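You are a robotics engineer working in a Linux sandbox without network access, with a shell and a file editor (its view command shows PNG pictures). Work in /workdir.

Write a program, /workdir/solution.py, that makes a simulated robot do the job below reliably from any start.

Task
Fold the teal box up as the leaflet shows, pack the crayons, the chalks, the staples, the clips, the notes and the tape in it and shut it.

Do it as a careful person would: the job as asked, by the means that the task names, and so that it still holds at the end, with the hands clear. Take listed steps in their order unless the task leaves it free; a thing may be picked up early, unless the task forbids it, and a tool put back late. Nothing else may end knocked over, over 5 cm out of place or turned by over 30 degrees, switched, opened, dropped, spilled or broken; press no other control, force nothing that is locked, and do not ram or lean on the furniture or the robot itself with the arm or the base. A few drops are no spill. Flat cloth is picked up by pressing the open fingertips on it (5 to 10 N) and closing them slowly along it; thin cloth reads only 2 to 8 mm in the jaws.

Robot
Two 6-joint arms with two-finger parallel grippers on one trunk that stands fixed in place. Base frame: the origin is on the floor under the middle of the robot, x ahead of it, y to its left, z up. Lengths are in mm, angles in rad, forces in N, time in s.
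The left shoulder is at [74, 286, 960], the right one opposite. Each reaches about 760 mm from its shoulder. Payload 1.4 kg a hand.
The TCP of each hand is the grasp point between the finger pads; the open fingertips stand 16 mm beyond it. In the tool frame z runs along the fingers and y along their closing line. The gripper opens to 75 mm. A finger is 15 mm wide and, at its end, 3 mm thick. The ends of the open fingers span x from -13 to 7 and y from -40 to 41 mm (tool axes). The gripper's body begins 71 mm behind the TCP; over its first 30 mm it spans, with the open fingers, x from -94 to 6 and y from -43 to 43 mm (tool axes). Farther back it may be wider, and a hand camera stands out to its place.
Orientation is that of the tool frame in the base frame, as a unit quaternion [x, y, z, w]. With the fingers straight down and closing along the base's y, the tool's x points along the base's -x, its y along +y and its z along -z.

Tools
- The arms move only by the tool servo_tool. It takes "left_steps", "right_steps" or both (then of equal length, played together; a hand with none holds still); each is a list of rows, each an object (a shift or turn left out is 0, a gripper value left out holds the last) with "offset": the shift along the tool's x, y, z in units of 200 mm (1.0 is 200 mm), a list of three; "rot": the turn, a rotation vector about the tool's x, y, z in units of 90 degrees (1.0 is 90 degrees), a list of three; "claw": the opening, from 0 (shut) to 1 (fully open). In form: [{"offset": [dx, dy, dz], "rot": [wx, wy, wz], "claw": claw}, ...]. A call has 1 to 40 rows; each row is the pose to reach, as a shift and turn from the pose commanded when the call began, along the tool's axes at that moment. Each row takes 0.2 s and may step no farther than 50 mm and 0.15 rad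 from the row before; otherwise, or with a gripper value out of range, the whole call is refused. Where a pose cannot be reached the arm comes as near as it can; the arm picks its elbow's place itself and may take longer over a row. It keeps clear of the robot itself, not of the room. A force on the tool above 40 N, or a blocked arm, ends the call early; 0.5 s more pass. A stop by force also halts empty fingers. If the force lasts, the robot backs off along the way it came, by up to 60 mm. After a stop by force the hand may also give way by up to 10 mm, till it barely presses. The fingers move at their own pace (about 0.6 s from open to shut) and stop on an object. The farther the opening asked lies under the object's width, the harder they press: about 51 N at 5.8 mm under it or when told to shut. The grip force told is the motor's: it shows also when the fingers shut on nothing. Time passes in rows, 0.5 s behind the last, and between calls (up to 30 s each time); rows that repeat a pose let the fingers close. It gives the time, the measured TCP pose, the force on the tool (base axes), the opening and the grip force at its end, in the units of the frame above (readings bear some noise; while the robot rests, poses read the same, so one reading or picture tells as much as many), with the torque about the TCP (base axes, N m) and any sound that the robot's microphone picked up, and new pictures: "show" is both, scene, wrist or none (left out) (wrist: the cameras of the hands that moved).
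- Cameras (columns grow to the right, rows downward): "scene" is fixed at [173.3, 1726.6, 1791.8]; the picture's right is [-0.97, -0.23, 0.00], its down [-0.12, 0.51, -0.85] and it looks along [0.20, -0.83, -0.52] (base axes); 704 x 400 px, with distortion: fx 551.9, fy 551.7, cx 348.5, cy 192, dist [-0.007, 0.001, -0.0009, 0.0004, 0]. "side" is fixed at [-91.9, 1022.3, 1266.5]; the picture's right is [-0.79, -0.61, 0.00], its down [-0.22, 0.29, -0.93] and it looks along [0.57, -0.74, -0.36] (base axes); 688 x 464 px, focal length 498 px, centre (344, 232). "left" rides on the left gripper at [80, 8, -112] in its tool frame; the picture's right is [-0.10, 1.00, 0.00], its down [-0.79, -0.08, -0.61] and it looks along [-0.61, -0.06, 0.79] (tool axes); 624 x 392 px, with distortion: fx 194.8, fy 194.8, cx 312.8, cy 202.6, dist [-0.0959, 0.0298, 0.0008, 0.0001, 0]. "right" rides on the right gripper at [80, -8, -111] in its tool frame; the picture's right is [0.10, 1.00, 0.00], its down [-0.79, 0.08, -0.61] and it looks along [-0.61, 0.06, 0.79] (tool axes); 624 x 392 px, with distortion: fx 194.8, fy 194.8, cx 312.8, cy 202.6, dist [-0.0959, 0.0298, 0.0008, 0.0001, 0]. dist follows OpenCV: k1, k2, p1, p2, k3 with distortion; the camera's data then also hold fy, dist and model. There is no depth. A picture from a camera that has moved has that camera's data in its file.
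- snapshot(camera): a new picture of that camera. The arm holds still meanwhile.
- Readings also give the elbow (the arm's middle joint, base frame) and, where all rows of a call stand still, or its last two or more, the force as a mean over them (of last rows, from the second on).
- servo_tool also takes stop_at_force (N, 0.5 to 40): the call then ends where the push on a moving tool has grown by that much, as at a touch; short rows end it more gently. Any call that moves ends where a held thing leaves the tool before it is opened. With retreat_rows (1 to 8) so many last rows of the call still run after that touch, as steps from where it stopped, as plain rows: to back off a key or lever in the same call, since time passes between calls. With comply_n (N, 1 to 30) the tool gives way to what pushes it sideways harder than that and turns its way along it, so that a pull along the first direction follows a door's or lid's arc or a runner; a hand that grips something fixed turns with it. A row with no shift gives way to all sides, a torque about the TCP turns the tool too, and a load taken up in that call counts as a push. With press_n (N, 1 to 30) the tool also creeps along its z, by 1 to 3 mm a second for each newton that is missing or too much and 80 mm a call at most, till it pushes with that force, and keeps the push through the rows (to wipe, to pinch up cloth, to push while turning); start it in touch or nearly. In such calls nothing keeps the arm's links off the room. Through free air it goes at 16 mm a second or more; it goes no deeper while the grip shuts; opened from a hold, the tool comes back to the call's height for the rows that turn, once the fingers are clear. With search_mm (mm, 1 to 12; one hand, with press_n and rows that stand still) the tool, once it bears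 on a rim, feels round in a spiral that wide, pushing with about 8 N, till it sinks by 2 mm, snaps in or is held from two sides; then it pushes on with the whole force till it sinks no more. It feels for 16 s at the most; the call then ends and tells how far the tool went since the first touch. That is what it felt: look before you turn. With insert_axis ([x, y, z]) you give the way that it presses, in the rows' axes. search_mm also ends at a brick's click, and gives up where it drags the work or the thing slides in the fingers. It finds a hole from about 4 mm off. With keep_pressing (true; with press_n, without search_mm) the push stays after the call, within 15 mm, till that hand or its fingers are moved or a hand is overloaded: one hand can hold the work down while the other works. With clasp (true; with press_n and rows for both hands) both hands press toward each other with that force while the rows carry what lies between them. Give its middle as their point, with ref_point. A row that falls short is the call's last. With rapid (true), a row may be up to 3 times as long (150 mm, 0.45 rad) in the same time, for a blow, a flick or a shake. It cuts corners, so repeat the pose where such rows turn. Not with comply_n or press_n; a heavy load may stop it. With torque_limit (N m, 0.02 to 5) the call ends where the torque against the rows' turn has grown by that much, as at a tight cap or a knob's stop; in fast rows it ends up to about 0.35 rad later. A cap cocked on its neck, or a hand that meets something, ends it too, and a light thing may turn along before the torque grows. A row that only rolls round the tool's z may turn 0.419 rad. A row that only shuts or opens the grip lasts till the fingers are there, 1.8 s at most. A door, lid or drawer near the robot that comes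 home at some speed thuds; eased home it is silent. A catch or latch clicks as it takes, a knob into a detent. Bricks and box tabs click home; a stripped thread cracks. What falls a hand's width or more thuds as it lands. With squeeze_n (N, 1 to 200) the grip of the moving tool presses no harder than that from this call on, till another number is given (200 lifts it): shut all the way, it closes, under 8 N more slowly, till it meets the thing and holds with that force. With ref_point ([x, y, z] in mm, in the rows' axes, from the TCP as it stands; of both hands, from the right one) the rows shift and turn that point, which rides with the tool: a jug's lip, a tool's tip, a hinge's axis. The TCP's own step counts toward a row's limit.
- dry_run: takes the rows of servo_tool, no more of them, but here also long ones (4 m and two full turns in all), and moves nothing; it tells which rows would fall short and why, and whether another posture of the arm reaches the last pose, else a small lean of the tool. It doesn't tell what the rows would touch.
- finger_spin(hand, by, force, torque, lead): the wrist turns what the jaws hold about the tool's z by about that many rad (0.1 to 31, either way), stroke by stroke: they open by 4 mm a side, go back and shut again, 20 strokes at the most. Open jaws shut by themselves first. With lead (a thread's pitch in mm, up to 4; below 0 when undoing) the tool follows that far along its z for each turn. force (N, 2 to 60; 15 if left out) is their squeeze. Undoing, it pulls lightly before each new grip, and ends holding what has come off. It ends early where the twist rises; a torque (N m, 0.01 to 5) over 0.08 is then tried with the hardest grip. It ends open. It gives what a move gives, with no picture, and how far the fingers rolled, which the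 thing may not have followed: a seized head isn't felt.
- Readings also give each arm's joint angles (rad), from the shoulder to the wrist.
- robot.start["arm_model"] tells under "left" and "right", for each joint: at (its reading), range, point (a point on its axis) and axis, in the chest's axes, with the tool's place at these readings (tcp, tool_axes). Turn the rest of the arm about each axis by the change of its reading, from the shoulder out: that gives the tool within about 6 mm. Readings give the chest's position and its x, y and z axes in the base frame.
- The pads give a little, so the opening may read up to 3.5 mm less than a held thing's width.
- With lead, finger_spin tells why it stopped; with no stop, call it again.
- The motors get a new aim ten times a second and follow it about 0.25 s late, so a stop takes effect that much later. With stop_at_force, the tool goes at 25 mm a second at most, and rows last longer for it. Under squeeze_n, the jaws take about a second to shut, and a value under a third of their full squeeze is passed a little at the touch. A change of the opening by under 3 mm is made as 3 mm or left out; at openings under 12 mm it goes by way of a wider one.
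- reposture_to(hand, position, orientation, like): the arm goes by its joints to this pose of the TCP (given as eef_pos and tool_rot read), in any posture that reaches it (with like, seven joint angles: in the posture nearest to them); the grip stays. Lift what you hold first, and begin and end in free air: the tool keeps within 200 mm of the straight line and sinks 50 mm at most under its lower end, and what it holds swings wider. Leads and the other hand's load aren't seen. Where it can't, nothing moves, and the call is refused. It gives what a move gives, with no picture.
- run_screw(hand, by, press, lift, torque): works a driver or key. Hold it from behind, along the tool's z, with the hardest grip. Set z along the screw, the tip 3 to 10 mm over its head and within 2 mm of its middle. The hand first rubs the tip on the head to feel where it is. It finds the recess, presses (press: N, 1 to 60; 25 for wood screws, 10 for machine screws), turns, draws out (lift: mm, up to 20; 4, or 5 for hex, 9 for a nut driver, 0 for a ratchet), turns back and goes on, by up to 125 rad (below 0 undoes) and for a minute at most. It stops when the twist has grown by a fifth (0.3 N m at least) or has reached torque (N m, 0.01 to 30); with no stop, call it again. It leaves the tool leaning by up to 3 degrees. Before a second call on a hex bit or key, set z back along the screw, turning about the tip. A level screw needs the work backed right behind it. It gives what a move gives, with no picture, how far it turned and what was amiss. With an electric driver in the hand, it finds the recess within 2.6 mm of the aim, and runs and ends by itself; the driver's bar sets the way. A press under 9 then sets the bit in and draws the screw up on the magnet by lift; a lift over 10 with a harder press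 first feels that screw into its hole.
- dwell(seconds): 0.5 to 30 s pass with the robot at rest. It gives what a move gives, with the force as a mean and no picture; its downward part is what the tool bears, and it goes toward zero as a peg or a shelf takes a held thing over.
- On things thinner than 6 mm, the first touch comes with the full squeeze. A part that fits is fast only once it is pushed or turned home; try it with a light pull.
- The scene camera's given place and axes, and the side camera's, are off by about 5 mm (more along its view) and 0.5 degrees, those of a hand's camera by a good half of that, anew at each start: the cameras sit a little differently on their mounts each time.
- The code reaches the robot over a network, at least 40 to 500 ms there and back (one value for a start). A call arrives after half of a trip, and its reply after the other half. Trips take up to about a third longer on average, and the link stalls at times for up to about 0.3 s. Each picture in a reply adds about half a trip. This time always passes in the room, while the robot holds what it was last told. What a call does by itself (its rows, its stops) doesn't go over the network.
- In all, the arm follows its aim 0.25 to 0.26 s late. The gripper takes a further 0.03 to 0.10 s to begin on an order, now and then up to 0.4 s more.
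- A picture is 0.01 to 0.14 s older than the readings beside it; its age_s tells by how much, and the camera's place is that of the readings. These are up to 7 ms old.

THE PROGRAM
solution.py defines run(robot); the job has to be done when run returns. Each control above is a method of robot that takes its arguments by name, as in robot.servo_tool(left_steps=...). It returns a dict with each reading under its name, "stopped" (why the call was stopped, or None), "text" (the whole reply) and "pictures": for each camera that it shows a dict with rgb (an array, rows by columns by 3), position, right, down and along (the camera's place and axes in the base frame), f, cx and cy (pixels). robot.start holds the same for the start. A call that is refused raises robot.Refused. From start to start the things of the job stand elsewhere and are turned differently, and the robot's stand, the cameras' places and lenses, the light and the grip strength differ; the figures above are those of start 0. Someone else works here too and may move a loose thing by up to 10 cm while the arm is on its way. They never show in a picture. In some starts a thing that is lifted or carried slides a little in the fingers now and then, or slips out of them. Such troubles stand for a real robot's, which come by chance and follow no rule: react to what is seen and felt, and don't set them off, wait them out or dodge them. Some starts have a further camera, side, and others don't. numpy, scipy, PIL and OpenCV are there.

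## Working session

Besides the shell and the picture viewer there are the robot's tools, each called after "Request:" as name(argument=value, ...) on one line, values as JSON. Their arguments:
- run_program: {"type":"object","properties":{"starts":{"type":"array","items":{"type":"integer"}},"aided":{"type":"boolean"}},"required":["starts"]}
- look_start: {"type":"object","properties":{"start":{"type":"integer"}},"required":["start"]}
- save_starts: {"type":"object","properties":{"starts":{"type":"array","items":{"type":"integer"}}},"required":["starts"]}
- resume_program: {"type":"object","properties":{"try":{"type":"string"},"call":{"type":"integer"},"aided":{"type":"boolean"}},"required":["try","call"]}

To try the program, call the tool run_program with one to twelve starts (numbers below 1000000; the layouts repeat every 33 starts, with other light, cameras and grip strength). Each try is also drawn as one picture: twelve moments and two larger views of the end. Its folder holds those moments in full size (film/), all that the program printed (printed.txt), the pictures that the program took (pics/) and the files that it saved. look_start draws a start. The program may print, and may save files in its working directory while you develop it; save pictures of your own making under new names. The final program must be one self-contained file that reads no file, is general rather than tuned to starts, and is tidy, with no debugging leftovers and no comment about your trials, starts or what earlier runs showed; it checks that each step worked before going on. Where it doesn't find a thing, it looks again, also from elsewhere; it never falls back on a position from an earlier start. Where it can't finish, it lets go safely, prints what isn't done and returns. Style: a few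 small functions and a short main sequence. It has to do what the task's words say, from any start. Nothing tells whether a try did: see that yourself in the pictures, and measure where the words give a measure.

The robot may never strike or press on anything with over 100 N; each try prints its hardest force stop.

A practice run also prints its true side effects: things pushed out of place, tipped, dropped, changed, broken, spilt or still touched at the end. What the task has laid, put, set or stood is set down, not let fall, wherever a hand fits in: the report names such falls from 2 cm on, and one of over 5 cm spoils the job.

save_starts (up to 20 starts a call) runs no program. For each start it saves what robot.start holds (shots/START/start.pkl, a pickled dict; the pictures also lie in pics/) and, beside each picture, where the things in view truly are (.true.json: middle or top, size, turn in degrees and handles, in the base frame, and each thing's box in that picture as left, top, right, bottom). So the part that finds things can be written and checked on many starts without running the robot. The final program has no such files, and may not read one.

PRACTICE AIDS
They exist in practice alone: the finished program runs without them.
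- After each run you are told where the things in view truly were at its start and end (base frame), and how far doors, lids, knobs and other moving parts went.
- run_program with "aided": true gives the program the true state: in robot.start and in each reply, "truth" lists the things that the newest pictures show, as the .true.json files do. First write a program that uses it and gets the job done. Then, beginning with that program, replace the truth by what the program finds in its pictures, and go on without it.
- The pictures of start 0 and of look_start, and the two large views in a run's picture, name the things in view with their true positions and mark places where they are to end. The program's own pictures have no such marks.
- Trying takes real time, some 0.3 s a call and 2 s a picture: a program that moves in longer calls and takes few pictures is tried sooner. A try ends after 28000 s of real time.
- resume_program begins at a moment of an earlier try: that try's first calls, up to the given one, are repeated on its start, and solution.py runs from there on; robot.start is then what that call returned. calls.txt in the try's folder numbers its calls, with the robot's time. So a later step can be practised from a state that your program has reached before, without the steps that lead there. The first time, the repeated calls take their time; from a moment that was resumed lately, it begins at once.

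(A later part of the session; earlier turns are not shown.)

```bash
cd /workdir; cat src/d_arm.py src/f_plan.py
```

```text
# ---------------------------------------------------------------- the arms

JOINTS = [0, 1, 3, 4, 5, 6]
STIFFNESS = np.array([80, 80, 80, 10, 10, 10]) * 1e3         # N mm per rad
STICTION = np.array([4.5, 13, 10, 9, 7.5, 7.5]) / 1e3        # rad by which a joint trails its command
PLATFORM_FRONT, PLATFORM_LEVELS = 140, (845, 905)             # what the arms stand on
FINGER_END, JAWS = 16.0, 75.0
FINGER_OUTLINE = np.array([(-27.1, 0, -28), (-6.8, 0, -2), (5.2, 0, 0), (5.2, 3.1, 0), (5, 5.6, -14), (5, 8.7, -30)])
FINGER = np.array([(x, y, z) for xs, ys, z in (((-7, 5), (0, 3), 0), ((-70, 6), (0, 20), -76)) for x in xs for y in ys])
BODY = np.array(list(itertools.product((-94, 8), (-45, 45), (-74, -150))))
CAMERA = np.array(list(itertools.product((55, 105), (-30, 30), (-111, -151))))
UPPER_ARM, FOREARM, WRIST, ELBOW_BEND = 264.0, 252.2, 74.0, 0.2402

# Balls that stand for the arm: their middles, seen from the end of their link, and their radii.
FOREARM_BALLS = np.array([(0, 0, -170, 30), (0, 0, -80, 36), (0, 0, 0, 46)])
WRIST_BALLS = np.array([(-6, 0, -55, 46), (-72, 0, 0, 33)])
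HAND_BALLS = np.array([(-46, 0, -165, 35), (-44, 0, -112, 32), (87, 0, -142, 14), (-85, 50, -85, 15), (-85, -50, -85, 15),
                       (0, 48, -83, 12), (0, -48, -83, 12), (35, 0, -135, 14), (-30, 0, -35, 32), (0, 0, -5, 30)])
RADII = np.float32(np.vstack([FOREARM_BALLS, WRIST_BALLS, HAND_BALLS])[:, 3])
CUBE = np.array(list(itertools.product((-1, 1), repeat=3)))

Aim = collections.namedtuple('Aim', 'pose gap push', defaults=(None, None, (0, 0, 0)))


def hand_parts(gap):
    """The corners of the fingers, the gripper's body and the camera, in the frame of the fingertips."""
    return [(FINGER + Y * gap / 2) * [1, side, 1] for side in (1, -1)] + [BODY, CAMERA]


def pointing(point, yaw, pitch=0, roll=0):
    """The fingertips at a point, pointing down and by pitch toward yaw."""
    return pose(Rotation.from_euler('ZYZ', [yaw, 180 - pitch, roll], degrees=True).as_matrix(), point)


class Arm:
    """One arm: its kinematics, what was learnt of its errors and what it was last told.  Poses are the fingertips'."""

    def __init__(self, start, name):
        model = start['arm_model'][name]
        chest = np.round(start['chest position'], -1)
        self.name = name
        self.axes, self.pivots = unit(np.array(model['axis'])[JOINTS]), np.array(model['point'])[JOINTS] + chest
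        self.twists = [np.vstack([np.c_[np.cross(np.eye(3), axis), np.cross(pivot, axis)], np.zeros(4)])
                       for axis, pivot in zip(self.axes, self.pivots)]
        self.sign = np.sign(self.axes[0, 2])
        self.rest = np.array(model['at'])[JOINTS]
        self.low, self.high = np.array(model['range'])[JOINTS].T
        tool = Rotation.from_matrix(np.array(model['tool_axes']).T).as_matrix()
        self.home = pose(tool, model['tcp'] + chest) @ shift(0, 0, FINGER_END)
        self.shoulder = np.r_[self.pivots[0, :2], self.pivots[1, 2]]
        outward = 50 * np.sign(self.shoulder[1])
        self.parked = pointing(self.shoulder + apply(turn(Z, outward), [235, 0, 10]), outward)
        self.offsets, self.middles = np.zeros(6), self.balls_at_rest()
        self.gap, self.load, self.most_give, self.margin = JAWS, None, 92, 40
        self.note(start)
        self.restart()
        self.lens = View(start['pictures'][name])
        self.mount = inv(self.command @ shift(0, 0, FINGER_END)) @ self.lens.pose
        self.hide_hand(self.lens)

    def balls_at_rest(self):
        """The middles of the balls of the forearm, the wrist and the hand at the start."""
        slopes = np.degrees(np.cumsum(self.rest[1:4]) - [0, ELBOW_BEND, 0])
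        base = shift(*self.shoulder) @ turn(Z, np.degrees(self.rest[0]) * self.sign) @ shift(20, 0, 0)
        ends = np.cumsum([turn(Y, slope)[:3, 2] * length for slope, length in zip(slopes, (UPPER_ARM, FOREARM, WRIST))], 0)
        frames = [base @ shift(*end) @ turn(Y, slope) for end, slope in zip(ends[1:], slopes[1:])] + [self.home]
        return [apply(frame, balls[:, :3]) for frame, balls in zip(frames, (FOREARM_BALLS, WRIST_BALLS, HAND_BALLS))]

    def note(self, reply):
        self.read = np.array(reply[self.name + '_joint angles'])[JOINTS]
        self.opening = reply[self.name + '_opening']
        self.force = np.array(reply[self.name + '_wrist_force'])
        self.measured = pose(Rotation.from_quat(reply[self.name + '_tool_rot']).as_matrix(), reply[self.name + '_eef_pos'])

    def restart(self, stopped=True):
        """Go on from where the arm has got to.  After a stop the robot too takes that for the commanded pose."""
        self.command, self.goal = self.measured if stopped else self.command, self.tip()
        self.joints, self.lead, self.push = self.read, np.zeros(6), np.zeros(3)

    def links(self, joints):
        """How each link has moved from where it was at the start."""
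        angles = np.moveaxis(joints - self.rest, -1, 0)[..., None, None]
        turns = [np.eye(4) + np.sin(angle) * twist + (1 - np.cos(angle)) * (twist @ twist)
                 for twist, angle in zip(self.twists, angles)]
        return list(itertools.accumulate(turns, np.matmul))

    def tip(self, joints=None):
        return self.links((self.read if joints is None else joints) + self.offsets)[-1] @ self.home

    def solve(self, poses):
        """The joints for each of the poses, and how much room each leaves to the arm's limits (rad)."""
        sign, upper, fore, bend = self.sign, UPPER_ARM, FOREARM, ELBOW_BEND
        across, along = poses[..., :3, 0], poses[..., :3, 2]
        wrist = poses[..., :3, 3] - 44 * across - (166.4 + FINGER_END) * along - self.shoulder
        out = unit(wrist * [1, 1, 0])
        slope = np.arctan2((along * out).sum(-1), along[..., 2]) % (2 * np.pi)
        normal = out * np.cos(slope)[..., None] - Z * np.sin(slope)[..., None]
        radius = norm(wrist[..., :2], axis=-1) - 20 - WRIST * np.sin(slope)
        height = wrist[..., 2] - WRIST * np.cos(slope)
        stretch = (radius ** 2 + height ** 2 - upper ** 2 - fore ** 2) / (2 * upper * fore)
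        elbow = np.arccos(np.clip(stretch, -1, 1))
        lift = np.arctan2(radius, height) - np.arctan2(fore * np.sin(elbow), upper + fore * np.cos(elbow))
        roll = np.arctan2((across * np.cross(along, normal)).sum(-1), (across * normal).sum(-1))
        joints = np.stack([sign * np.arctan2(out[..., 1], out[..., 0]), lift, elbow + bend, slope - lift - elbow - bend,
                           np.arccos(sign * (along * np.cross(Z, out)).sum(-1)), sign * roll], -1) - self.offsets
        room = np.minimum(joints - self.low, self.high - joints).min(-1)
        return joints, np.minimum(room, 2 * (0.98 - stretch))

    def balls(self, joints, push=None):
        """The middles of the balls that stand for the arm at these joints, or where it is told to go so as to push."""
        links = self.links(joints + self.offsets + (0 if push is None else self.give(joints, push)))
        return np.concatenate([spots_at(links[link], middles) for link, middles in zip((2, 3, 5), self.middles)], -2)

    def room(self, poses, down=0):
        """The room that each pose leaves to the arm's limits, to its own foot and, as it bears down, to the platform."""
        joints, room = self.solve(poses)
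        balls = self.balls(joints[room > 0], -down * Z if down else None)
        slab = np.hypot(np.maximum(balls[..., 0] - PLATFORM_FRONT, 0), np.maximum(abs(balls[..., 2] - 829) - 10, 0)) - RADII
        foot = norm(np.maximum(balls - self.shoulder - 40 * Z, [-np.inf, -np.inf, 0]), axis=-1) - RADII
        room[room > 0] = np.minimum(room[room > 0], (np.minimum(slab.min(-1), foot[:, 3:].min(-1) - 38) - self.margin) / 100)
        return room

    def nearest(self, target):
        """The joints for a pose, the hand leaning and rolling just as much as it takes to get there."""
        leans = np.radians(np.r_[0:70:0.25, 0:-50:-0.25])
        poses = np.repeat(target[None], len(leans), 0)
        side = unit(np.cross(target[:3, 3] - self.shoulder, Z))
        poses[:, :3, :3] = Rotation.from_rotvec(np.outer(leans, side)).as_matrix() @ target[:3, :3]
        for _ in range(2):
            roll = self.solve(poses)[0][:, 5]
            excess = (roll - np.clip(roll, self.low[5] + 0.04, self.high[5] - 0.04)) * self.sign
            poses[:, :3, :3] = poses[:, :3, :3] @ Rotation.from_rotvec(np.outer(-excess, Z)).as_matrix()
        joints, room = self.solve(poses)
        return np.clip(joints[np.argmin(abs(leans) + 1e3 * np.maximum(0.02 - room, 0))], self.low, self.high)

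    def line(self, aims, step):
        """Rows of joints, gap and push that go straight from aim to aim, by step mm at a time."""
        rows = []
        for target, gap, push in aims:
            target, push = self.goal if target is None else target, np.array(push, float)
            self.gap = self.gap if gap is None else gap
            distance, angle = apart(self.goal, target)
            count = int(np.ceil(max(distance / step, angle / min(7, 0.6 * step), norm(push - self.push) / 3, 1)))
            rows += [(self.nearest(blend(self.goal, target, part)), self.gap, self.push + (push - self.push) * part)
                     for part in np.arange(1, count + 1) / count]
            self.goal, self.push = target, push
        return rows

    def swing(self, target, gap=None):
        """Rows that go to a pose joint by joint, never lower than at either end."""
        ends = np.array([self.nearest(self.goal), self.nearest(target)])
        self.goal, self.push, self.gap = self.tip(ends[1]), np.zeros(3), self.gap if gap is None else gap
        heights = [self.tip(joints)[2, 3] for joints in ends]
        count = int(np.ceil(max(apart(self.tip(ends[0]), self.goal)[0] / 35, np.ptp(ends, axis=0).max() / 0.11, 1)))
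        rows = []
        for part in np.arange(1, count + 1) / count:
            joints = ends[0] + (ends[1] - ends[0]) * part
            sag = heights[0] + (heights[1] - heights[0]) * part - self.tip(joints)[2, 3]
            rows.append((self.nearest(shift(0, 0, sag) @ self.tip(joints)) if sag > 1 else joints, self.gap, self.push))
        return rows

    def give(self, joints, push):
        """How far the soft joints give under a push, short of where the robot would take the arm for blocked."""
        links = self.links(joints)
        point = links[-1][..., :3, :] @ self.home[:, 3]
        slopes = np.stack([np.cross(link[..., :3, :3] @ axis, point - link[..., :3, :] @ np.r_[pivot, 1])
                           for link, axis, pivot in zip(links, self.axes, self.pivots)], -2)
        bend = (slopes * push[..., None, :]).sum(-1) / STIFFNESS
        return bend * np.minimum(1, self.most_give / np.maximum(norm(bend[..., None, :] @ slopes, axis=-1), 1))

    def order(self, joints, push):
        """The pose to command so that the soft joints come to these angles and press with this force."""
        self.lead = np.clip(self.lead + 3 * (joints - self.joints), -STICTION, STICTION)
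        self.joints = joints
        asked = joints + self.lead + self.give(joints, push)
        return self.links(np.clip(asked, self.low + 0.006, self.high - 0.006))[-1] @ self.home @ shift(0, 0, -FINGER_END)

    def rows(self, orders):
        """The rows of a call that takes the arm through these poses and gaps."""
        moves, self.command = [(inv(self.command) @ command, gap) for command, gap in orders], orders[-1][0]
        return [{'offset': list(move[:3, 3] / 200), 'rot': list(rotvec(move[:3, :3]) / (np.pi / 2)),
                 'claw': float(np.clip(gap / JAWS, 0, 1))} for move, gap in moves]

    def hide_hand(self, view):
        for corners in hand_parts(self.opening)[:3]:
            view.hide(view.project(apply(inv(self.mount), corners)))

    def view(self, picture):
        """The hand camera's picture, placed by the corrected kinematics and with the robot itself masked."""
        view = View(picture)
        view.pose = self.tip() @ self.mount
        self.hide_hand(view)
        pixels = np.argwhere(view.clear[::8, ::8])[:, ::-1] * 8
        for height in (level for level in PLATFORM_LEVELS if level < view.pose[2, 3]):
            for x, y in pixels[view.on_plane(pixels, height)[:, 0] < PLATFORM_FRONT]:
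                view.clear[max(y - 6, 0):y + 7, max(x - 6, 0):x + 7] = 0
        return view

    def fit_mount(self, views):
        """Correct the camera's place on the hand by where the open fingers show in these pictures."""
        dark = -np.mean([view.rgb.max(2) for view in views], 0)
        corners = FINGER_OUTLINE + Y * self.opening / 2
        pieces = [(a + (b - a) * part, unit(b - a)) for a, b in zip(corners, corners[1:])
                  for part in (np.linspace(0.15, 0.85, 6) if norm(b - a) > 5 else [0.5])]
        points, along = (np.vstack([part, part * [1, -1, 1]]) for part in map(np.array, zip(*pieces)))
        points, along, change = apply(inv(self.mount), points), along @ self.mount[:3, :3], np.zeros(3)
        outward = np.cross(unit(points), along) * np.repeat([-1, 1], len(pieces))[:, None]
        for reach in (12, 8, 4, 2):
            pixels, normals = views[0].outline(points - change, along, outward)
            edges, fall = find_edges(dark, pixels, normals, reach)
            change = settle(lambda x: ((views[0].project(points - x) - edges) * normals).sum(1)[fall > 6],
                            change, np.full(3, 4.0), reach / 8)[0]
        self.mount = self.mount @ shift(*change)


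class Rig:
    """Both arms, moved through the robot's calls."""

    def __init__(self, robot):
        self.robot = robot
        self.left, self.right = self.arms = [Arm(robot.start, name) for name in ('left', 'right')]
        self.clicks = 0

    def note(self, reply):
        self.clicks += reply['text'].count('click')
        for arm in self.arms:
            arm.note(reply)

    def other(self, arm):
        return self.right if arm is self.left else self.left

    def play(self, tracks, **options):
        """Play each arm's rows together."""
        count = max(map(len, tracks.values()))
        rows = [{arm: rows[min(index, len(rows) - 1)] for arm, rows in tracks.items()} for index in range(count)]
        self.send([{arm: (arm.order(joints, push), gap) for arm, (joints, gap, push) in row.items()} for row in rows], options)

    def send(self, orders, options):
        """Send poses and gaps to the robot in steps that it takes.  Card that slips from the jaws is no reason to stop."""
        steps, last = [], {arm: arm.command for arm in orders[0]}
        for order in orders:
            pieces = 1 + int(max(max(np.divide(apart(last[arm], order[arm][0]), (48, 8.2))) for arm in order))
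            steps += [{arm: (blend(last[arm], command, (piece + 1) / pieces), gap) for arm, (command, gap) in order.items()}
                      for piece in range(pieces)]
            last = {arm: command for arm, (command, _) in order.items()}
        for index in range(0, len(steps), 40):
< truncated lines 247-272 >
..., **options)

    def wait(self, seconds):
        self.note(self.robot.dwell(seconds=seconds))

    def picture(self, arm):
        """What a hand's camera sees once the arm has come to rest."""
        self.wait(0.5)
        view, other = arm.view(self.robot.snapshot(camera=arm.name)['pictures'][arm.name]), self.other(arm)
        parts = [apply(other.tip(), corners) for corners in hand_parts(other.opening)]
        parts += [middle + max(radius, 40) * CUBE for middle, radius in zip(other.balls(other.read), RADII[:7])]
        for corners in (apply(inv(view.pose), corners) for corners in parts):
            if corners[:, 2].min() > 10:
                view.hide(view.project(corners))
        return view
# ---------------------------------------------------------------- choosing how to work, and where

# Ways to do a step: for each, its data, the hand's poses in the box frame and a penalty.  The footing must lie on the
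# table.  The hand bears down with the given force; that shifts it along its reach, so it should work across that.
# Where the step takes two hands, the other one presses the box down at one of the held points, or goes through one
# of the held sets of poses, clear of the walls.  The swept points rise in the step and must not be under the platform.
# The box must leave room for a hand in the shunned pose, which is given in the base frame.
Ways = collections.namedtuple('Ways', 'options poses penalties footing down across held walls swept shunned',
                              defaults=(0, 0 * X, None, None, [0 * X], shift(0, 0, 0)))

HOLD = 16
LEANS = np.array([turn(X, tilt) @ turn(Y, -pitch) @ turn(Z, roll)
                  for tilt in (0, -20, 20) for roll in (0, -45, 45) for pitch in (10, 25, 40)])
CELL, CELLS = np.array([25, 30, 15]), np.array([41, 45, 24])     # the grid of places (x, y, yaw) for the box


def clearance(poses, gap, points):
    """How far the hand stays from these points, and its body from the table, in each pose in the box frame."""
    parts = hand_parts(gap)
    room = spots_at(poses, np.vstack([parts[0][4:], parts[1][4:], *parts[2:]]))[..., 2].min(-1)
    local = (points - poses[..., None, :3, 3]) @ poses[..., :3, :3]
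    for part in parts:
        faces = np.unique(ConvexHull(part).equations.round(3), axis=0)
        room = np.minimum(room, (local @ faces[:, :3].T + faces[:, 3]).max(-1).min(-1))
    return room


def strain(room):
    return 40 * np.maximum(0.3 - room, 0) + 1e3 * np.maximum(0.08 - room, 0)


def arms_apart(first, second):
    """The room between two arms; the last but two axes of their balls list poses, of which any two may meet."""
    radii = [np.tile(RADII, balls.shape[-3]) for balls in (first, second)]
    a, b = (np.float32(balls).reshape(*balls.shape[:-3], -1, 3) for balls in (first, second))
    squares = (a * a).sum(-1)[..., None] + (b * b).sum(-1)[..., None, :] - 2 * a @ np.swapaxes(b, -1, -2)
    return ((np.sqrt(abs(squares)) - radii[1]).min(-1) - radii[0]).min(-1)


def bearing(arm, poses, down):
    """The arm's balls in these poses, and where it is told to go so as to bear down in them."""
    joints = arm.solve(poses)[0]
    return np.concatenate([arm.balls(joints, push) for push in ([None, -down * Z] if down else [None])], -3)


def coming(arm, poses):
    """The arm's balls on its way from where it is parked to just over each of these poses."""
    start, ends = arm.solve(arm.parked)[0], arm.solve(shift(0, 0, 70) @ poses)[0]
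    return arm.balls(start + (ends[..., None, :] - start) * np.array([[0.5], [0.75], [1]]))


def holds(arm, frames, held, leans):
    """Sets of poses in which an arm could hold the box, for each of the frames."""
    if held.ndim > 2:
        return frames[:, None, None] @ held
    spots = spots_at(frames, held)
    out = unit((spots - arm.shoulder) * [1, 1, 0])
    poses = np.tile(np.eye(4), (*spots.shape[:2], 1, 1))
    poses[..., :3, :] = np.stack([-out, np.cross(Z, out), 0 * out - Z, spots], -1)
    return (poses[:, :, None] @ leans).reshape(len(frames), -1, 1, 4, 4)


def holding(job, worker, ways, frames, places, poses):
    """The other hand's holds in each frame, and what each costs while the worker goes through its poses in these places."""
    arm = job.other(worker)
    spots = holds(arm, frames, ways.held, LEANS if len(frames) == 1 else LEANS[:3])
    walls = clearance(inv(frames)[:, None] @ spots[:, :, 0], 0, ways.walls)
    own = (strain(arm.room(spots, HOLD).min(-1)) + 25 * (1 + spots[..., -1, 2, 2]) + 3 * intrusion(job, spots).max(-1)
           + 4 * np.maximum(12 - walls, 0))
    balls, theirs = bearing(arm, spots, HOLD), np.hstack([coming(worker, poses[:, 0]), bearing(worker, poses, ways.down)])
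    between = np.array([arms_apart(balls[place], other) for place, other in zip(places, theirs)])
    return spots, own[places] + 0.5 * np.maximum(45 - between, 0) + 2 * np.maximum(18 - between, 0)


def costs(job, ways, frames):
    """The cost of each way for each arm, with the box in each of these frames."""
    poses, across = frames[:, None, None] @ ways.poses, frames[:, None, :3, :3] @ ways.across
    overhang = sum(np.maximum(limit - spots_at(frames, points)[..., 0].min(1), 0)
                   for limit, points in ((job.edge, ways.footing), (PLATFORM_FRONT + 15, ways.swept)))
    gaps = norm(spots_at(frames, job.raised()[::3])[:, :, None] - apply(ways.shunned, HAND_SPOTS), axis=-1).min((1, 2))
    overhang += 0.4 * np.maximum(80 - gaps, 0)
    table = np.zeros((len(frames), 2, 1)) + ways.penalties + (5 * overhang[:, None] + 3 * intrusion(job, poses).max(2))[:, None]
    for own, arm in zip(np.swapaxes(table, 0, 1), job.arms):
        reach = (poses[..., :3, 3] - arm.shoulder) * [1, 1, 0]
        own += strain(arm.room(poses, ways.down).min(2)) + np.maximum(norm(reach, axis=-1).max(2) - 450, 0) / 6
        own += 100 * np.maximum(abs((unit(reach[:, :, 0]) * across).sum(-1) + 0.1) - 0.5, 0)
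        if ways.held is not None:
            hopeful = own <= np.minimum(own.min(1, keepdims=True) + 15, max(own.min() + 15, 45))
            places, index = np.unique(np.nonzero(hopeful)[0], return_inverse=True)
            own[hopeful] += holding(job, arm, ways, frames[places], index, poses[hopeful])[1].min(1)
            own[~hopeful] += 300
    return table


def choose(job, ways):
    """The best arm and way where the box lies; the other arm is parked."""
    table = costs(job, ways, job.frame[None])[0]
    arm, way = np.unravel_index(table.argmin(), table.shape)
    park(job, job.arms[1 - arm])
    trace(job, job.arms[arm], f'choose {table.min():.0f}')
    return job.arms[arm], ways.options[way]


def choose_pair(job, ways):
    """The best working arm and way for two hands, and the other hand's poses in the box frame; the worker is parked."""
    frames, places = job.frame[None], [0] * len(ways.poses)
    spots, extras = zip(*(holding(job, arm, ways, frames, places, job.frame @ ways.poses) for arm in job.arms))
    table = costs(job, ways._replace(held=None), frames)[0, ..., None] + extras
    arm, way, hold = np.unravel_index(table.argmin(), table.shape)
    park(job, job.arms[arm])
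    trace(job, job.arms[arm], f'choose hold {(inv(job.frame) @ spots[arm][0, hold])[0, :3, 3].round()} cost {table.min():.0f} {extras[arm][way, hold]:.0f}')
    return job.arms[arm], ways.options[way], inv(job.frame) @ spots[arm][0, hold]


def press(job, arm, spot, gap=None, force=HOLD):
    """Come down gently on a spot of the box and bear on it."""
    job.move(arm, job.aims([shift(0, 0, 13) @ spot], gap), squeeze_n=200)
    job.move(arm, job.aims([shift(0, 0, -3) @ spot] * 2) + job.aims([spot], down=force), step=1.7)


def hold_floor(job, ways, path, height, force=HOLD):
    """Press the floor down with one hand and bring the other over the start of its path; gives that arm and its way."""
    arm, option, (spot,) = choose_pair(job, ways)
    hover(job, job.other(arm), spot, 0, 70)
    press(job, job.other(arm), spot, 0, force)
    start = path(option)[0]
    job.travel(arm, job.frame @ shift(0, 0, height) @ start.pose, start.gap)
    measure(job, arm, job.picture(arm))
    return arm, option


def lift_off(job, arm):
    job.move(arm, [Aim(), Aim(shift(0, 0, 8) @ arm.goal), Aim(shift(0, 0, 100) @ arm.goal)])


def pinch(point, direction, flip):
    """The jaws across the flat card, their tips at this point of it and pointing this way along it."""
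    along = np.r_[cos_sin(direction), 0]
    return pose(np.array([np.cross(flip * Z, along), flip * Z, along]).T, [*point, CARD / 2])


def side_grips(job, rows, pitches, depth):
    """Grips from above on the sides that stand up, and their penalties."""
    sides = {name: sign for name, sign in (('left side', -1), ('right side', 1)) if job.angles[name] > 50}
    grips = np.array([job.panel(name) @ pinch((sign * (152 - depth), y), 90 + sign * 90 + pitch, flip)
                      for name, sign in sides.items() for y in rows for pitch in pitches for flip in (1, -1)])
    return grips, 3 * np.maximum(8 - clearance(grips, 24, job.raised(sides)), 0)


def grasp(job, arm, grip, gap, force):
    """Close the jaws on a standing panel."""
    hover(job, arm, grip @ shift(0, 0, -45), gap, 25)
    job.move(arm, job.aims([grip @ shift(0, 0, -45), grip]), step=12)
    job.move(arm, job.aims([grip] * 4, 0), squeeze_n=force)
    if arm.opening < 0.8:
        raise Stopped


def release(job, arm, gap):
    back = arm.goal @ shift(0, 0, -45)
    job.move(arm, [Aim()] * 2 + [Aim(None, gap)] * 3 + [Aim(back), Aim(shift(0, 0, 45) @ back)], squeeze_n=200)


def crowding(job, frames):
    """By how much the box comes too near to other things, or to the robot, in each of these frames."""
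    rim = spots_at(frames, job.rim()[::6])
    return np.maximum(12 - np.minimum(on_map(job.clearing, rim), rim[..., 0] - np.where(rim[..., 2] > TABLE + 60, 145, 100)).min(-1), 0)


def carry(job, arm, grip, route):
    """Take the box by a side and slide it along a route."""
    park(job, job.other(arm))
    grasp(job, arm, grip, 30, 30)
    job.move(arm, [Aim(shift(0, 0, 4) @ frame @ grip) for frame in route] + [Aim(route[-1] @ grip)], step=15)
    job.frame = route[-1]
    release(job, arm, 30)
    look(job, arm)


def free_places(job):
    """The cells of the grid round the box through which it may slide, its own first, and the frames there."""
    cells = np.indices(CELLS).reshape(3, -1).T
    places = place_of(job.frame) + ((cells + CELLS // 2) % CELLS - CELLS // 2) * CELL
    near = (abs(places[:, :2] - [job.edge + 180, 210]) < [150, 290]).all(1) | (cells == 0).all(1)
    frames = np.array([on_table(*place) for place in places[near]])
    middles = spots_at(frames, [job.rim().mean(0)])[:, 0, 0]
    free = (crowding(job, frames) <= crowding(job, frames[0]) + 1) & (middles >= min(job.edge + 65, middles[0]))
    return cells[near][free], frames[free]


def slides(job, frames, pairs, grips, penalties):
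    """The least effort of sliding the box from the first frame to each, and the step before on that way.

    Nodes number the frames: first with the box let go, then for each grip of each arm.
    """
    poses, count = frames[:, None] @ grips, len(frames)
    tolls = np.hstack([strain(arm.room(poses) - intrusion(job, poses) / 50) for arm in job.arms])
    usable, (a, b) = tolls < 45, pairs.T
    (pair, hand), (place, grip) = np.nonzero(usable[a] & usable[b]), np.nonzero(usable)
    lengths = 0.7 * norm(np.c_[(frames[a] - frames[b])[:, :2, 3] / 30, (frames[a] - frames[b])[:, :2, 0] * 4], axis=1)
    efforts = np.r_[lengths[pair] + tolls[a[pair], hand] / 15, 3 + np.tile(penalties, 2)[grip] / 2 + tolls[usable] / 6]
    ends = np.r_[a[pair] + count * (hand + 1), place], np.r_[b[pair] + count * (hand + 1), place + count * (grip + 1)]
    return dijkstra(coo_matrix((efforts, ends), 2 * [count + tolls.size]), False, 0, True)


def plan_carries(job, steps, limit, urgent):
    """The carries that take the box to the best place for these steps, and the cost of the urgent ones there."""
    (cells, frames), (grips, penalties) = free_places(job), side_grips(job, (-25, 25), range(-30, 31, 15), 28)
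    pairs = cKDTree(cells, boxsize=CELLS).query_pairs(1.5, output_type='ndarray')
    efforts, before = slides(job, frames, pairs, grips, penalties + 15 * (1 + grips[:, 2, 2]))
    count = len(frames)
    each, wanted = np.full((len(steps), count), 1e3), np.nonzero(np.isfinite(efforts[:count]))[0]
    for row, ways in zip(each, steps):
        for batch in np.array_split(wanted, len(wanted) // 200 + 1):
            row[batch] = costs(job, ways, frames[batch]).min((1, 2))
        wanted = wanted[each[0, wanted] <= each[0].min() + 100]
    worst = each[:urgent].max(0)
    around = np.bincount(pairs.ravel(), np.minimum(worst, 150)[pairs[:, ::-1].ravel()] - 40, count) / 18
    target = (worst + np.minimum(each, 2 * limit).sum(0) + 0.2 * around + efforts[:count] + 5 * crowding(job, frames)).argmin()
    nodes = [target]
    while nodes[0]:
        nodes.insert(0, before[nodes[0]])
    hops = [(divmod(hand - 1, len(grips)), np.array(list(part)) % count)
            for hand, part in itertools.groupby(nodes, lambda node: node // count) if hand]
    trace(job, job.left, f'arrange {worst[0]:.0f} -> {place_of(frames[target]).round()} {each[:, target].round()} hops {[(arm, len(p)) for (arm, _), p in hops]}')
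    return [(job.arms[arm], grips[grip], frames[route]) for (arm, grip), route in hops], worst[target]


def arrange(job, steps, limit=18, urgent=1):
    """Unless the urgent first of these steps go well where the box lies, slide it to where all of them go best."""
    enough = limit
    for _ in range(3):
        here = max(costs(job, ways, job.frame[None]).min() for ways in steps[:urgent])
        if here <= enough or max(map(job.angles.get, SIDES)) <= 50:
            return
        carries, there = plan_carries(job, steps, limit, urgent)
        for details in carries if there < here - 10 else ():
            carry(job, *details)
        enough = max(limit, there + 20)


def review(job, guesses, certain=True):
    """Find out with the nearer hand's camera which guess at the box's angles is true; if one must be, the other helps."""
    for arm in sorted(job.arms, key=lambda arm: norm(job.local(arm)[:3, 3]))[:1 + certain]:
        attempt(job, park, job, job.other(arm))
        if examine(job, arm, guesses, certain):
            mark(job)
            return True
    require(not certain, 'the box was lost from sight')
    return False


def work_on(job, name, wanted, step, tries):
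    """Repeat a step till a panel rests at the wanted angle or beyond, looking after each time; tells whether it does."""
    for _ in range(tries):
        if job.angles[name] >= wanted:
            break
        attempt(job, step)
        before = job.angles[name]
        review(job, outcomes(job, name, *((-60, 108) if 'ear' in name else (max(before - 12, 0), min(before + 60, 108)))))
    return job.angles[name] >= wanted
```

```bash
cd /workdir; cat src/i_pack.py src/c_things.py
```

```text
# ---------------------------------------------------------------- packing

AWKWARD = 35                                                 # the cost of a grip beyond which a thing is nudged first


def slot_of(job, name):
    """Where a thing goes in the box: on the floor, or on the other one of its stack if that is packed."""
    stack = THINGS[name].stack
    below = sum(thing.size[2] for other, thing in THINGS.items() if thing.stack == stack and other not in job.things)
    return np.array([stack, 10, CARD + below])


def grips_on(name):
    """Grips across a thing's width, in its frame, with the lowest corner of the fingertips on what it stands on."""
    yaws = range(0, 360, {'tape': 30, 'notes': 90}.get(name, 180))
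    hands = np.array([pointing((0, 0, 0), yaw, pitch) for yaw in yaws for pitch in range(-20, 41, 10)])
    tips = hands[:, :3, 2] * [8, 8, 0] - Z * spots_at(hands, FINGERTIPS[:4])[..., 2].min(1)[:, None]
    return np.array([shift(*tip) @ hand for tip, hand in zip(tips, hands)]), np.repeat(yaws, len(hands) // len(yaws))


def is_inside(job, name):
    return (abs(apply(inv(job.frame), job.things[name][:3, 3]))[:2] < [100, 66]).all()


def obstacles(job, name):
    """Points on the other things and on the box."""
    return np.vstack([apply(job.frame, job.raised())] + [apply(job.things[other], top_of(other)) for other in job.things if other != name])


def reaching(job, arm, name, frame, hands, gap):
    """The cost for an arm of coming down to each of these poses in the frame of a thing."""
    room = np.minimum(arm.room(frame @ hands), arm.room(frame @ shift(0, 0, 60) @ hands))
    free = clearance(hands, gap, apply(inv(frame), obstacles(job, name)))
    return strain(room) + 3 * intrusion(job, frame @ hands) + 8 * np.maximum(8 - free, 0) + 15 * (1 + hands[:, 2, 2])


def fetching(job, name, frame):
    """The cost for each arm of each grip on a thing that lies in this frame."""
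    return np.array([reaching(job, arm, name, frame, grips_on(name)[0], min(THINGS[name].size[1] + 24, JAWS)) for arm in job.arms])


def pack_ways(job, name):
    """The ways to take a thing from where it lies to its slot: the grip on it and its frame in the box."""
    (grips, yaws), efforts = grips_on(name), fetching(job, name, job.things[name])
    options = [(grip, shift(*slot_of(job, name)) @ turn(Z, way - yaw)) for way in (90, -90) for grip, yaw in zip(grips, yaws)]
    poses = np.array([[shift(0, 0, height) @ slot @ grip for height in (3, 70)] for grip, slot in options])
    free = clearance(poses, THINGS[name].size[1] + 6, job.raised()).min(1)
    ways = Ways(options, poses, np.tile(efforts, 2) + 8 * np.maximum(4 - free, 0), floor_points([-60, 60]))
    return ways if is_inside(job, name) else ways._replace(shunned=job.things[name] @ grips[efforts.min(0).argmin()])


def level_of(job, frame):
    return BOARD if on_map(job.clearing, frame[None, :3, 3])[0] == 0 else TABLE


def seek(job, name):
    """Look for a thing all over the table."""
    for _ in range(2):
        frame = locate(survey(job), name, BOARD)
        if frame is not None:
            job.things[name] = frame
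            return
    raise Failed(f'the {name} could not be found')


def sight(job, arm, name, grip):
    """Hover over a thing, looking till it stays put; tells whether it is about where it was thought to be."""
    for _ in range(3):
        known = job.things[name]
        job.travel(arm, known @ shift(0, 0, 60) @ grip, JAWS)
        seen = locate([job.picture(arm)], name, level_of(job, known))
        if seen is None:
            seek(job, name)
            return False
        period = {'tape': 1, 'notes': 90}.get(name, 180)
        twist = (place_of(seen)[2] - place_of(known)[2] + period / 2) % period - period / 2
        job.things[name] = pose(known[:3, :3], seen[:3, 3]) @ turn(Z, twist)
        distance, angle = apart(known, job.things[name])
        if distance > 45 or angle > 20 or distance < 10:
            return distance < 10 and angle <= 20
    return False


def slide_cost(job, name, move):
    """What it costs to grip a thing after this move in its own frame, and to bump or to leave its footing on the way."""
    frame = job.things[name]
    gaps = cKDTree(obstacles(job, name)).query([apply(frame, top_of(name) + part * move) for part in (0, 0.5, 1)])[0].min(1)
    corners = apply(frame, corners_of(name) + move)
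    astray = ((on_map(job.clearing, corners) == 0) != (frame[2, 3] == BOARD)) | (corners[:, 0] < job.edge)
    far = max(min(norm((corners.mean(0) - arm.shoulder)[:2]) for arm in job.arms) - 540, 0)
    grip = min(fetching(job, name, frame @ shift(*move)).min(), 1e3) ** 0.7 * 3
    return grip + far + 8 * max(min(gaps[0], 10) - gaps.min(), 0) + 200 * astray.mean()


def nudges(job, name):
    """Ways to slide a thing with the shut fingertips, from behind it: cost, arm, pose and move."""
    frame, size = job.things[name], np.array(THINGS[name].size)
    for ahead in (X, Y, -X, -Y):
        cost, stroke = min((slide_cost(job, name, stroke * ahead), stroke) for stroke in (30, 50, 70))
        spots = [6 * Z - (abs(size @ ahead) / 2 + margin) * ahead for margin in (14, 19, 25, 32)]
        for arm in job.arms:
            yaw = heading(-apply(inv(frame), arm.shoulder))
            hands = np.array([pointing(spot, yaw, pitch, roll) for spot in spots for pitch in range(10, 66, 5) for roll in (0, 90, -90)])
            own = np.interp(clearance(hands, 0, top_of(name)), (-8, 0, 5), (60, 30, 0))
            own += reaching(job, arm, name, frame, hands, 0)
            yield cost + own.min(), arm, hands[own.argmin()], (stroke + 6) * ahead


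def nudge(job, name):
    """Slide a thing that is too far off or too near to another to where it can be gripped."""
    cost, arm, hand, move = min(nudges(job, name), key=lambda way: way[0])
    trace(job, arm, f'choose nudge {cost:.0f} {hand[:3, 3]} {move} pitch {np.degrees(np.arccos(-hand[2, 2])):.0f} {(job.things[name] @ hand)[2, :2].round(1)}')
    park(job, job.other(arm))
    if sight(job, arm, name, hand):
        spot, down = job.things[name] @ hand, -0.7 * Z
        job.move(arm, [Aim(shift(0, 0, 45) @ spot, 0)] * 3 + [Aim(shift(0, 0, 14) @ spot)], step=10, squeeze_n=200)
        job.move(arm, [Aim(shift(0, 0, -3) @ spot), Aim(spot, 0, down)], step=1.5)
        job.things[name] = job.things[name] @ shift(*move)
        end = job.things[name] @ hand
        job.move(arm, [Aim(end, 0, 2 * unit((end - spot)[:3, 3]) + down), Aim(None, 0, down)], step=6)
        trace(job, arm, 'nudged')
        lift_off(job, arm)
        sight(job, arm, name, hand)


def take(job, arm, name, grip):
    """Feel for what the thing stands on with the open fingertips, grip it and lift it."""
    width, spot = THINGS[name].size[1], job.things[name] @ grip
    job.move(arm, [Aim(shift(0, 0, 35) @ spot, min(width + 24, JAWS)), Aim(shift(0, 0, 10) @ spot)], step=12, squeeze_n=200)
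    job.move(arm, [Aim(shift(0, 0, -7) @ spot, None, -2 * Z)], step=1.5)
    spot = shift(0, 0, (arm.tip() - spot)[2, 3] + 4.5) @ spot
    trace(job, arm, f'touch {(arm.tip() - job.things[name] @ grip)[:3, 3]}')
    job.move(arm, [Aim(spot)] * 2 + [Aim(spot, 0)] * 6, squeeze_n=GRIP)
    arm.load = name
    if job.holds(arm):
        job.move(arm, [Aim(shift(0, 0, 30) @ spot)], step=8)
    else:
        job.move(arm, [Aim(None, min(width + 24, JAWS))] * 4, squeeze_n=200)
        arm.load = None


def put(job, arm, grip, slot):
    """Set the held thing down in its slot, unless it is lost on the way."""
    hover(job, arm, slot @ grip, None, 70)
    if job.holds(arm):
        job.move(arm, job.aims([shift(0, 0, 10) @ slot @ grip]), step=10)
        job.move(arm, job.aims([shift(0, 0, -3) @ slot @ grip], down=1.5), step=1.5)
        trace(job, arm, f'set {(job.local(arm) - slot @ grip)[:3, 3]}')
        here, gap, arm.load = shift(0, 0, (arm.tip() - arm.goal)[2, 3] + 1) @ arm.goal, arm.opening + 8, None
        job.move(arm, [Aim(here, gap)] * 4 + [Aim(shift(0, 0, 70) @ here)], step=10, squeeze_n=200)


def is_packed(job, arm, name):
    """Whether the thing is seen lying in its slot."""
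    slot = slot_of(job, name)
    for height, roll in ((90, 0), (130, 50), (130, -50)):
        job.travel(arm, job.frame @ job.from_shoulder(arm, np.add(slot, Z * height), 10, roll), JAWS)
        view = job.picture(arm)
        spots = [apply(inv(job.frame), view.on_plane(patch, TABLE + slot[2] + 18)) for patch in patches(view, name)]
        if any((abs(spot.mean(0) - slot)[:2] < [28, 45]).all() and np.ptp(spot, axis=0).max() > 25 for spot in spots):
            return True
    return False


def fetch(job, name):
    """Take a thing to its slot; tells whether it was set down there."""
    arrange(job, [pack_ways(job, name), lid_ways(job)], 60)
    arm, (grip, slot) = choose(job, pack_ways(job, name))
    if sight(job, arm, name, grip):
        attempt(job, take, job, arm, name, grip)
    carried = job.holds(arm)
    for _ in range(3):
        if job.holds(arm):
            attempt(job, put, job, arm, shift(0, 0, 2.5) @ grip, slot)
    require(not job.holds(arm), f'the {name} could not be set down')
    released, arm.load = carried and arm.load is None, None
    return released and is_packed(job, arm, name)


def pack(job, name):
    """Pack a thing, from wherever it is found if it slips.  If it falls into the box and cannot be gripped, it stays there."""
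    for index in range(16):
        awkward, inside = pack_ways(job, name).penalties.min() > AWKWARD, is_inside(job, name)
        if not inside and index % 4 < 3 and (awkward or index % 8 == 6):
            attempt(job, nudge, job, name)
        elif inside and (awkward or index > 8) or fetch(job, name):
            del job.things[name]
            return mark(job)
    raise Failed(f'the {name} could not be packed')
# ---------------------------------------------------------------- the things to pack and how they are seen

# A thing's frame lies in the middle of its bottom, with x along its length.  They go into the box in three stacks.
Thing = collections.namedtuple('Thing', 'size hue stack')
THINGS = {'crayons': Thing((75, 48, 18), 20, -60), 'clips': Thing((56, 38, 18), 0, 0), 'notes': Thing((50, 50, 18), 51, 60),
          'chalks': Thing((75, 44, 18), 267, -60), 'staples': Thing((62, 34, 17), 224, 0), 'tape': Thing((43, 43, 18), 339, 60)}
BOARD, GRIP = TABLE + 12, 20


def corners_of(name):
    length, width, height = THINGS[name].size
    rim = np.array(cos_sin(np.arange(0, 360, 15))).T if name == 'tape' else np.array([(1, 1), (1, -1), (-1, -1), (-1, 1)])
    return np.array([(x * length / 2, y * width / 2, z) for x, y in rim for z in (0, height)])


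def top_of(name):
    """Points all over a thing's top."""
    grid = np.mgrid[-1:1:9j, -1:1:7j].reshape(2, -1).T
    grid /= np.maximum(norm(grid, axis=1, keepdims=True) * (name == 'tape'), 1)
    return np.c_[grid / 2, np.ones(len(grid))] * THINGS[name].size


def patches(view, name):
    """The outlines of the patches of a thing's colour."""
    off = abs(wrap(view.hue - THINGS[name].hue))
    mask = np.uint8((off < (5.5 if name == 'notes' else 9)) & (view.colour > 0.25) & (view.value > 0.22))
    mask = cv2.morphologyEx(mask, cv2.MORPH_OPEN, np.ones((2, 2), np.uint8), anchor=(0, 0))
    count, parts = cv2.connectedComponents(cv2.dilate(mask, np.ones((7, 7), np.uint8)))
    found = [np.argwhere((parts == part) & (mask > 0))[:, ::-1] for part in range(1, count)]
    return [cv2.convexHull(np.int32(pixels))[:, 0] for pixels in found if len(pixels) >= 40]


def fit_thing(view, name, patch, level):
    """The frame of a thing standing at this level that fits a patch best, and by how many mm it misses."""
    directions, rays = np.array(cos_sin(np.arange(0, 360, 10))), view.rays(patch)
    towards = unit(unit(rays).mean(0))
    facing = rot(unit(np.cross(Z, towards)) * np.arccos(towards[2]))
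    middle = view.on_plane([patch.mean(0)], level + 9)[0]
    distance = norm(middle - view.pose[:3, 3])

    def extents(points):
        points = points @ facing
        return distance * (points[:, :2] / points[:, 2:] @ directions).max(0)

    def frame_of(x):
        return shift(x[0], x[1], level) @ turn(Z, x[2])

    def misses(x):
        return extents(apply(inv(view.pose) @ frame_of(x), corners_of(name))) - extents(rays)

    best = min((least_squares(misses, [*middle[:2], yaw], max_nfev=12) for yaw in (0, 60, 120)), key=lambda fit: fit.cost)
    return np.sqrt(np.mean(best.fun ** 2)), frame_of(best.x)


def locate(views, name, level):
    """The frame of a thing that stands at this level, by the view that shows it best, or None."""
    fits = [fit_thing(view, name, patch, level) for view in views for patch in patches(view, name)
            if norm(view.on_plane([patch.mean(0)], level)[0] - [450, 0, TABLE]) < 600]
    miss, frame = min(fits, key=lambda fit: fit[0], default=(np.inf, None))
    trace(None, None, f'locate {name} {miss:.1f} {None if frame is None else place_of(frame).round()} {np.sort([f[0] for f in fits])[:5]}')
    return frame if miss < 7 else None
```

```bash
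cd /workdir; cat dbg.py harness.py; ls runs | tail -30
```

```text
from sol import *
import sol
np.set_printoptions(precision=1,suppress=True,linewidth=200)
def overlay(v,frame,angles,sc=1.5,text=''):
    im=np.ascontiguousarray(cv2.resize(np.clip(v.rgb*1.5*(.7+.3*v.clear[...,None]),0,255).astype(np.uint8),None,fx=sc,fy=sc,interpolation=cv2.INTER_CUBIC)[:,:,::-1])
    for u in visible_rim(v,inv(v.pose)@frame@panel_frames(angles))[2]: cv2.circle(im,tuple(np.int32(((u+.5)*sc-.5)*8)),8,(0,0,255),-1,cv2.LINE_AA,3)
    cv2.putText(im,text,(5,20),0,.7,(0,255,255),2); return im
import pickle,time,sys
LIMIT=[1e18]
class Proxy:
    """counts calls, keeps truth"""
    def __init__(s,rb,n=0,T=None): s.rb=rb; s.start=rb.start; s.Refused=rb.Refused; s.n=n; s.T=T or {}; s.fresh={}; s.note(rb.start)
    def note(s,r):
        s.r=r
        if r.get('truth'): s.fresh={t['name'].replace('teal box ',''):t for t in r['truth']}; s.T.update(s.fresh)
    def __getattr__(s,f):
        def call(**k):
            if time.time()>LIMIT[0]: raise TimeoutError
            r=getattr(s.rb,f)(**k); s.n+=1; s.note(r)
            ex=[l for l in r['text'].split('\n') if l and not l.startswith(('left_','right_','chest','time_s','left joints','right joints','stops so far'))]
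            if f=='servo_tool' and (ex or r['stopped']): print('  !',s.n,[e[:150] for e in ex])
            return r
        return call
    def ang(s):
        b=s.fresh.get('teal box'); sh=lambda k:''.join(w[0] for w in k.split()) if ' ' in k else k
        return ' '.join(f"{sh(k)}:{t['now']:.0f}" for k,t in s.fresh.items() if abs(t.get('now',0))>=1)+(f" box {b['centre'][0]:.0f},{b['centre'][1]:.0f},{b['centre'][2]:.0f} {b['yaw']:.0f} t{b['tilt']:.0f}" if b else '')
View.__getstate__=lambda s:{k:v for k,v in s.__dict__.items() if k in('pose','focal','centre','dist','clear')}
Job.__getstate__=lambda s:{k:v for k,v in s.__dict__.items() if k!='robot'}
SH=lambda k:''.join(w[0] for w in k.split()) if ' ' in k else k
_fit=sol.fit_box; LAST={}
def fit_box_(*a,**k):
    r=_fit(*a,**k); LAST[id(r[0])]=r; return r
sol.fit_box=fit_box_
_measure=sol.measure
def measure_(job,arm,view,*a,**k):
    before=job.frame; LAST.clear(); res=_measure(job,arm,view,*a,**k); ok=res is not None; rb=job.robot; r=LAST.get(id(job.frame)) or list(LAST.values())[-1]
    p=arm.tip()[:3,3]; d=apply(job.frame@inv(before),p)-p
    if VERB[0] or not ok: print(f"{rb.n} see{arm.name[0]} {'ok' if ok else 'BAD'} {r[3]:.2f}/{np.divide(*Coverage(view,r[0],r[1]).mismatch(r[1])):.2f} d{d}",*[f'{SH(k)}:{v:.0f}' for k,v in r[1].items() if abs(v)>2],'|',rb.ang())
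    cv2.imwrite(f'k_{rb.n:03d}_{arm.name}.jpg',overlay(view,r[0],r[1],1,f'{rb.n} see')); pickle.dump((view.pose,np.packbits(view.clear),before,r,dict(rb.T),arm.tip()),open(f'm_{rb.n:03d}.pkl','wb'))
    return res
sol.measure=measure=measure_; VERB=[1]
def keep(rb,cam,tag):
    r=rb.snapshot(camera=cam); im=np.ascontiguousarray(np.clip(r['pictures'][cam]['rgb'][:,:,::-1]*1.5,0,255).astype(np.uint8)); cv2.putText(im,f'{rb.n} {tag}',(5,20),0,.7,(0,255,255),2); cv2.imwrite(f'k_{rb.n:03d}_{cam}.jpg',im)
def trace(job,arm,tag,cam=None):
    if job is None or arm is None: return print('  ',tag)
    rb=job.robot
    if tag.startswith(('choose','arrange')): return print('  ',arm.name,tag)
    if TRACE[0]: keep(rb,cam or arm.name,tag)
    print(rb.n,tag,arm.name[0],job.local(arm)[:3,3],'F',arm.force@job.frame[:3,:3],'o',arm.opening,rb.ang() if TRACE[0] else '')
sol.trace=trace; TRACE=[1]
def mark(job,tag=''):
    rb=job.robot; pickle.dump((job,rb.n,rb.T),open(f'st_{rb.n}.pkl','wb')); print(f'== {rb.n} {tag}')
sol.mark=mark
def begin(robot,src=None):
    if not src: return Job(Proxy(robot))
    job,n,T=pickle.load(open(f'/workdir/runs/{src[0]}/st_{src[1]}.pkl','rb')); job.robot=Proxy(robot,n,T)
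    if getattr(job,'airspace',None) is None: stub_map(job,283,(545,-195,40),(700,330))
    job.__dict__.setdefault('things',{}); job.__dict__.setdefault('packed',[])
    if type(robot).__name__=='Mock': robot.sync(job)
    return job

def lag(job,arm,tag=''):
    arm.note(job.robot.dwell(seconds=0.5)); a,b=arm.tip(),arm.tip(arm.joints); print(job.robot.n,'lag',tag,arm.name,(a-b)[:3,3],np.degrees(rotvec(a[:3,:3]@b[:3,:3].T)))

def stub_map(job,edge,board,leaf):
    g=np.dstack([*np.mgrid[:250,:350]*4+MAP_CORNER[:,None,None],np.zeros((250,350))])
    q=apply(inv(on_table(*board)),g); bad=(abs(q[...,0])<105)&(abs(q[...,1])<130)|(g[...,0]>leaf[0])&(g[...,1]>leaf[1])
    job.edge=edge; job.clearing=cv2.distanceTransform(np.uint8(~bad),cv2.DIST_L2,5)*4
    job.airspace=cv2.distanceTransform(np.uint8(~((g[...,0]>leaf[0])&(g[...,1]>leaf[1]))),cv2.DIST_L2,5)*4

def full(robot,src=None,steps=None,minutes=999):
    """whole job with a log file; prints a short summary"""
    import builtins,traceback,io
    LIMIT[0]=time.time()+60*minutes; out=sys.stdout; sys.stdout=log=open('log.txt','w',buffering=1); notes=[]; t0=time.time()
    def wrapstep(name):
        f=getattr(sol,name)
        def g(job,*a,**k):
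            n=job.robot.n; print(f'#### {n} {name}',*[x for x in a if isinstance(x,str)]); r=f(job,*a,**k)
            if name in TOP: notes.append(f'{name[:9]}:{job.robot.n}'); mark(job,name)
            return r
        setattr(sol,name,g)
    TOP=('get_bearings','fold_sides','fold_front','lock_wall','fold_back','pack_all','shut_lid')
    for name in TOP+('crease','fold_ear','raise_wall','pack','recover','seek','roll_flap','lower_lid'): wrapstep(name)
    try:
        if src or steps:
            job=begin(robot,src); job.__dict__.setdefault('clicks',0)
            for st in steps: sol.persist(job,getattr(sol,st) if isinstance(st,str) else st)
        else: sol.run(Proxy(robot))
    except Exception: traceback.print_exc(file=log)
    sys.stdout=out; log.close(); L=open('log.txt').read().split('\n')
    print(*notes,f'{time.time()-t0:.0f}s stops',sum('stopped in' in l for l in L),'BAD',sum(' BAD ' in l for l in L)); print(L[-2][:200])

def resumed(robot,cands,**k):
    """cands: {(run,call): steps}"""
    def t(run,call): return [float(re.search(r'([\d.]+) s',l)[1]) for l in open(f'/workdir/runs/{run}/calls.txt') if l.split()[0]==str(call)][0]
    src=min(cands,key=lambda c:abs(t(*c)-robot.start['time_s'])); print(src,t(*src),robot.start['time_s']); full(robot,src,cands[src],**k)
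import os; os.environ["OMP_NUM_THREADS"]=os.environ["OPENBLAS_NUM_THREADS"]="1"
import sys; sys.path.insert(0,'/workdir')
from dbg import *
def run(robot): full(robot)
093_start37
093_start42
093_start47
093_start50
093_start63
094_start12
094_start24
094_start25
094_start26
094_start31
094_start33
094_start4
094_start42
094_start47
094_start50
094_start63
094_start7
095_start31
096_start10
096_start11
096_start13
096_start14
096_start16
096_start18
096_start19
096_start21
096_start59
096_start6
096_start75
096_start96
```

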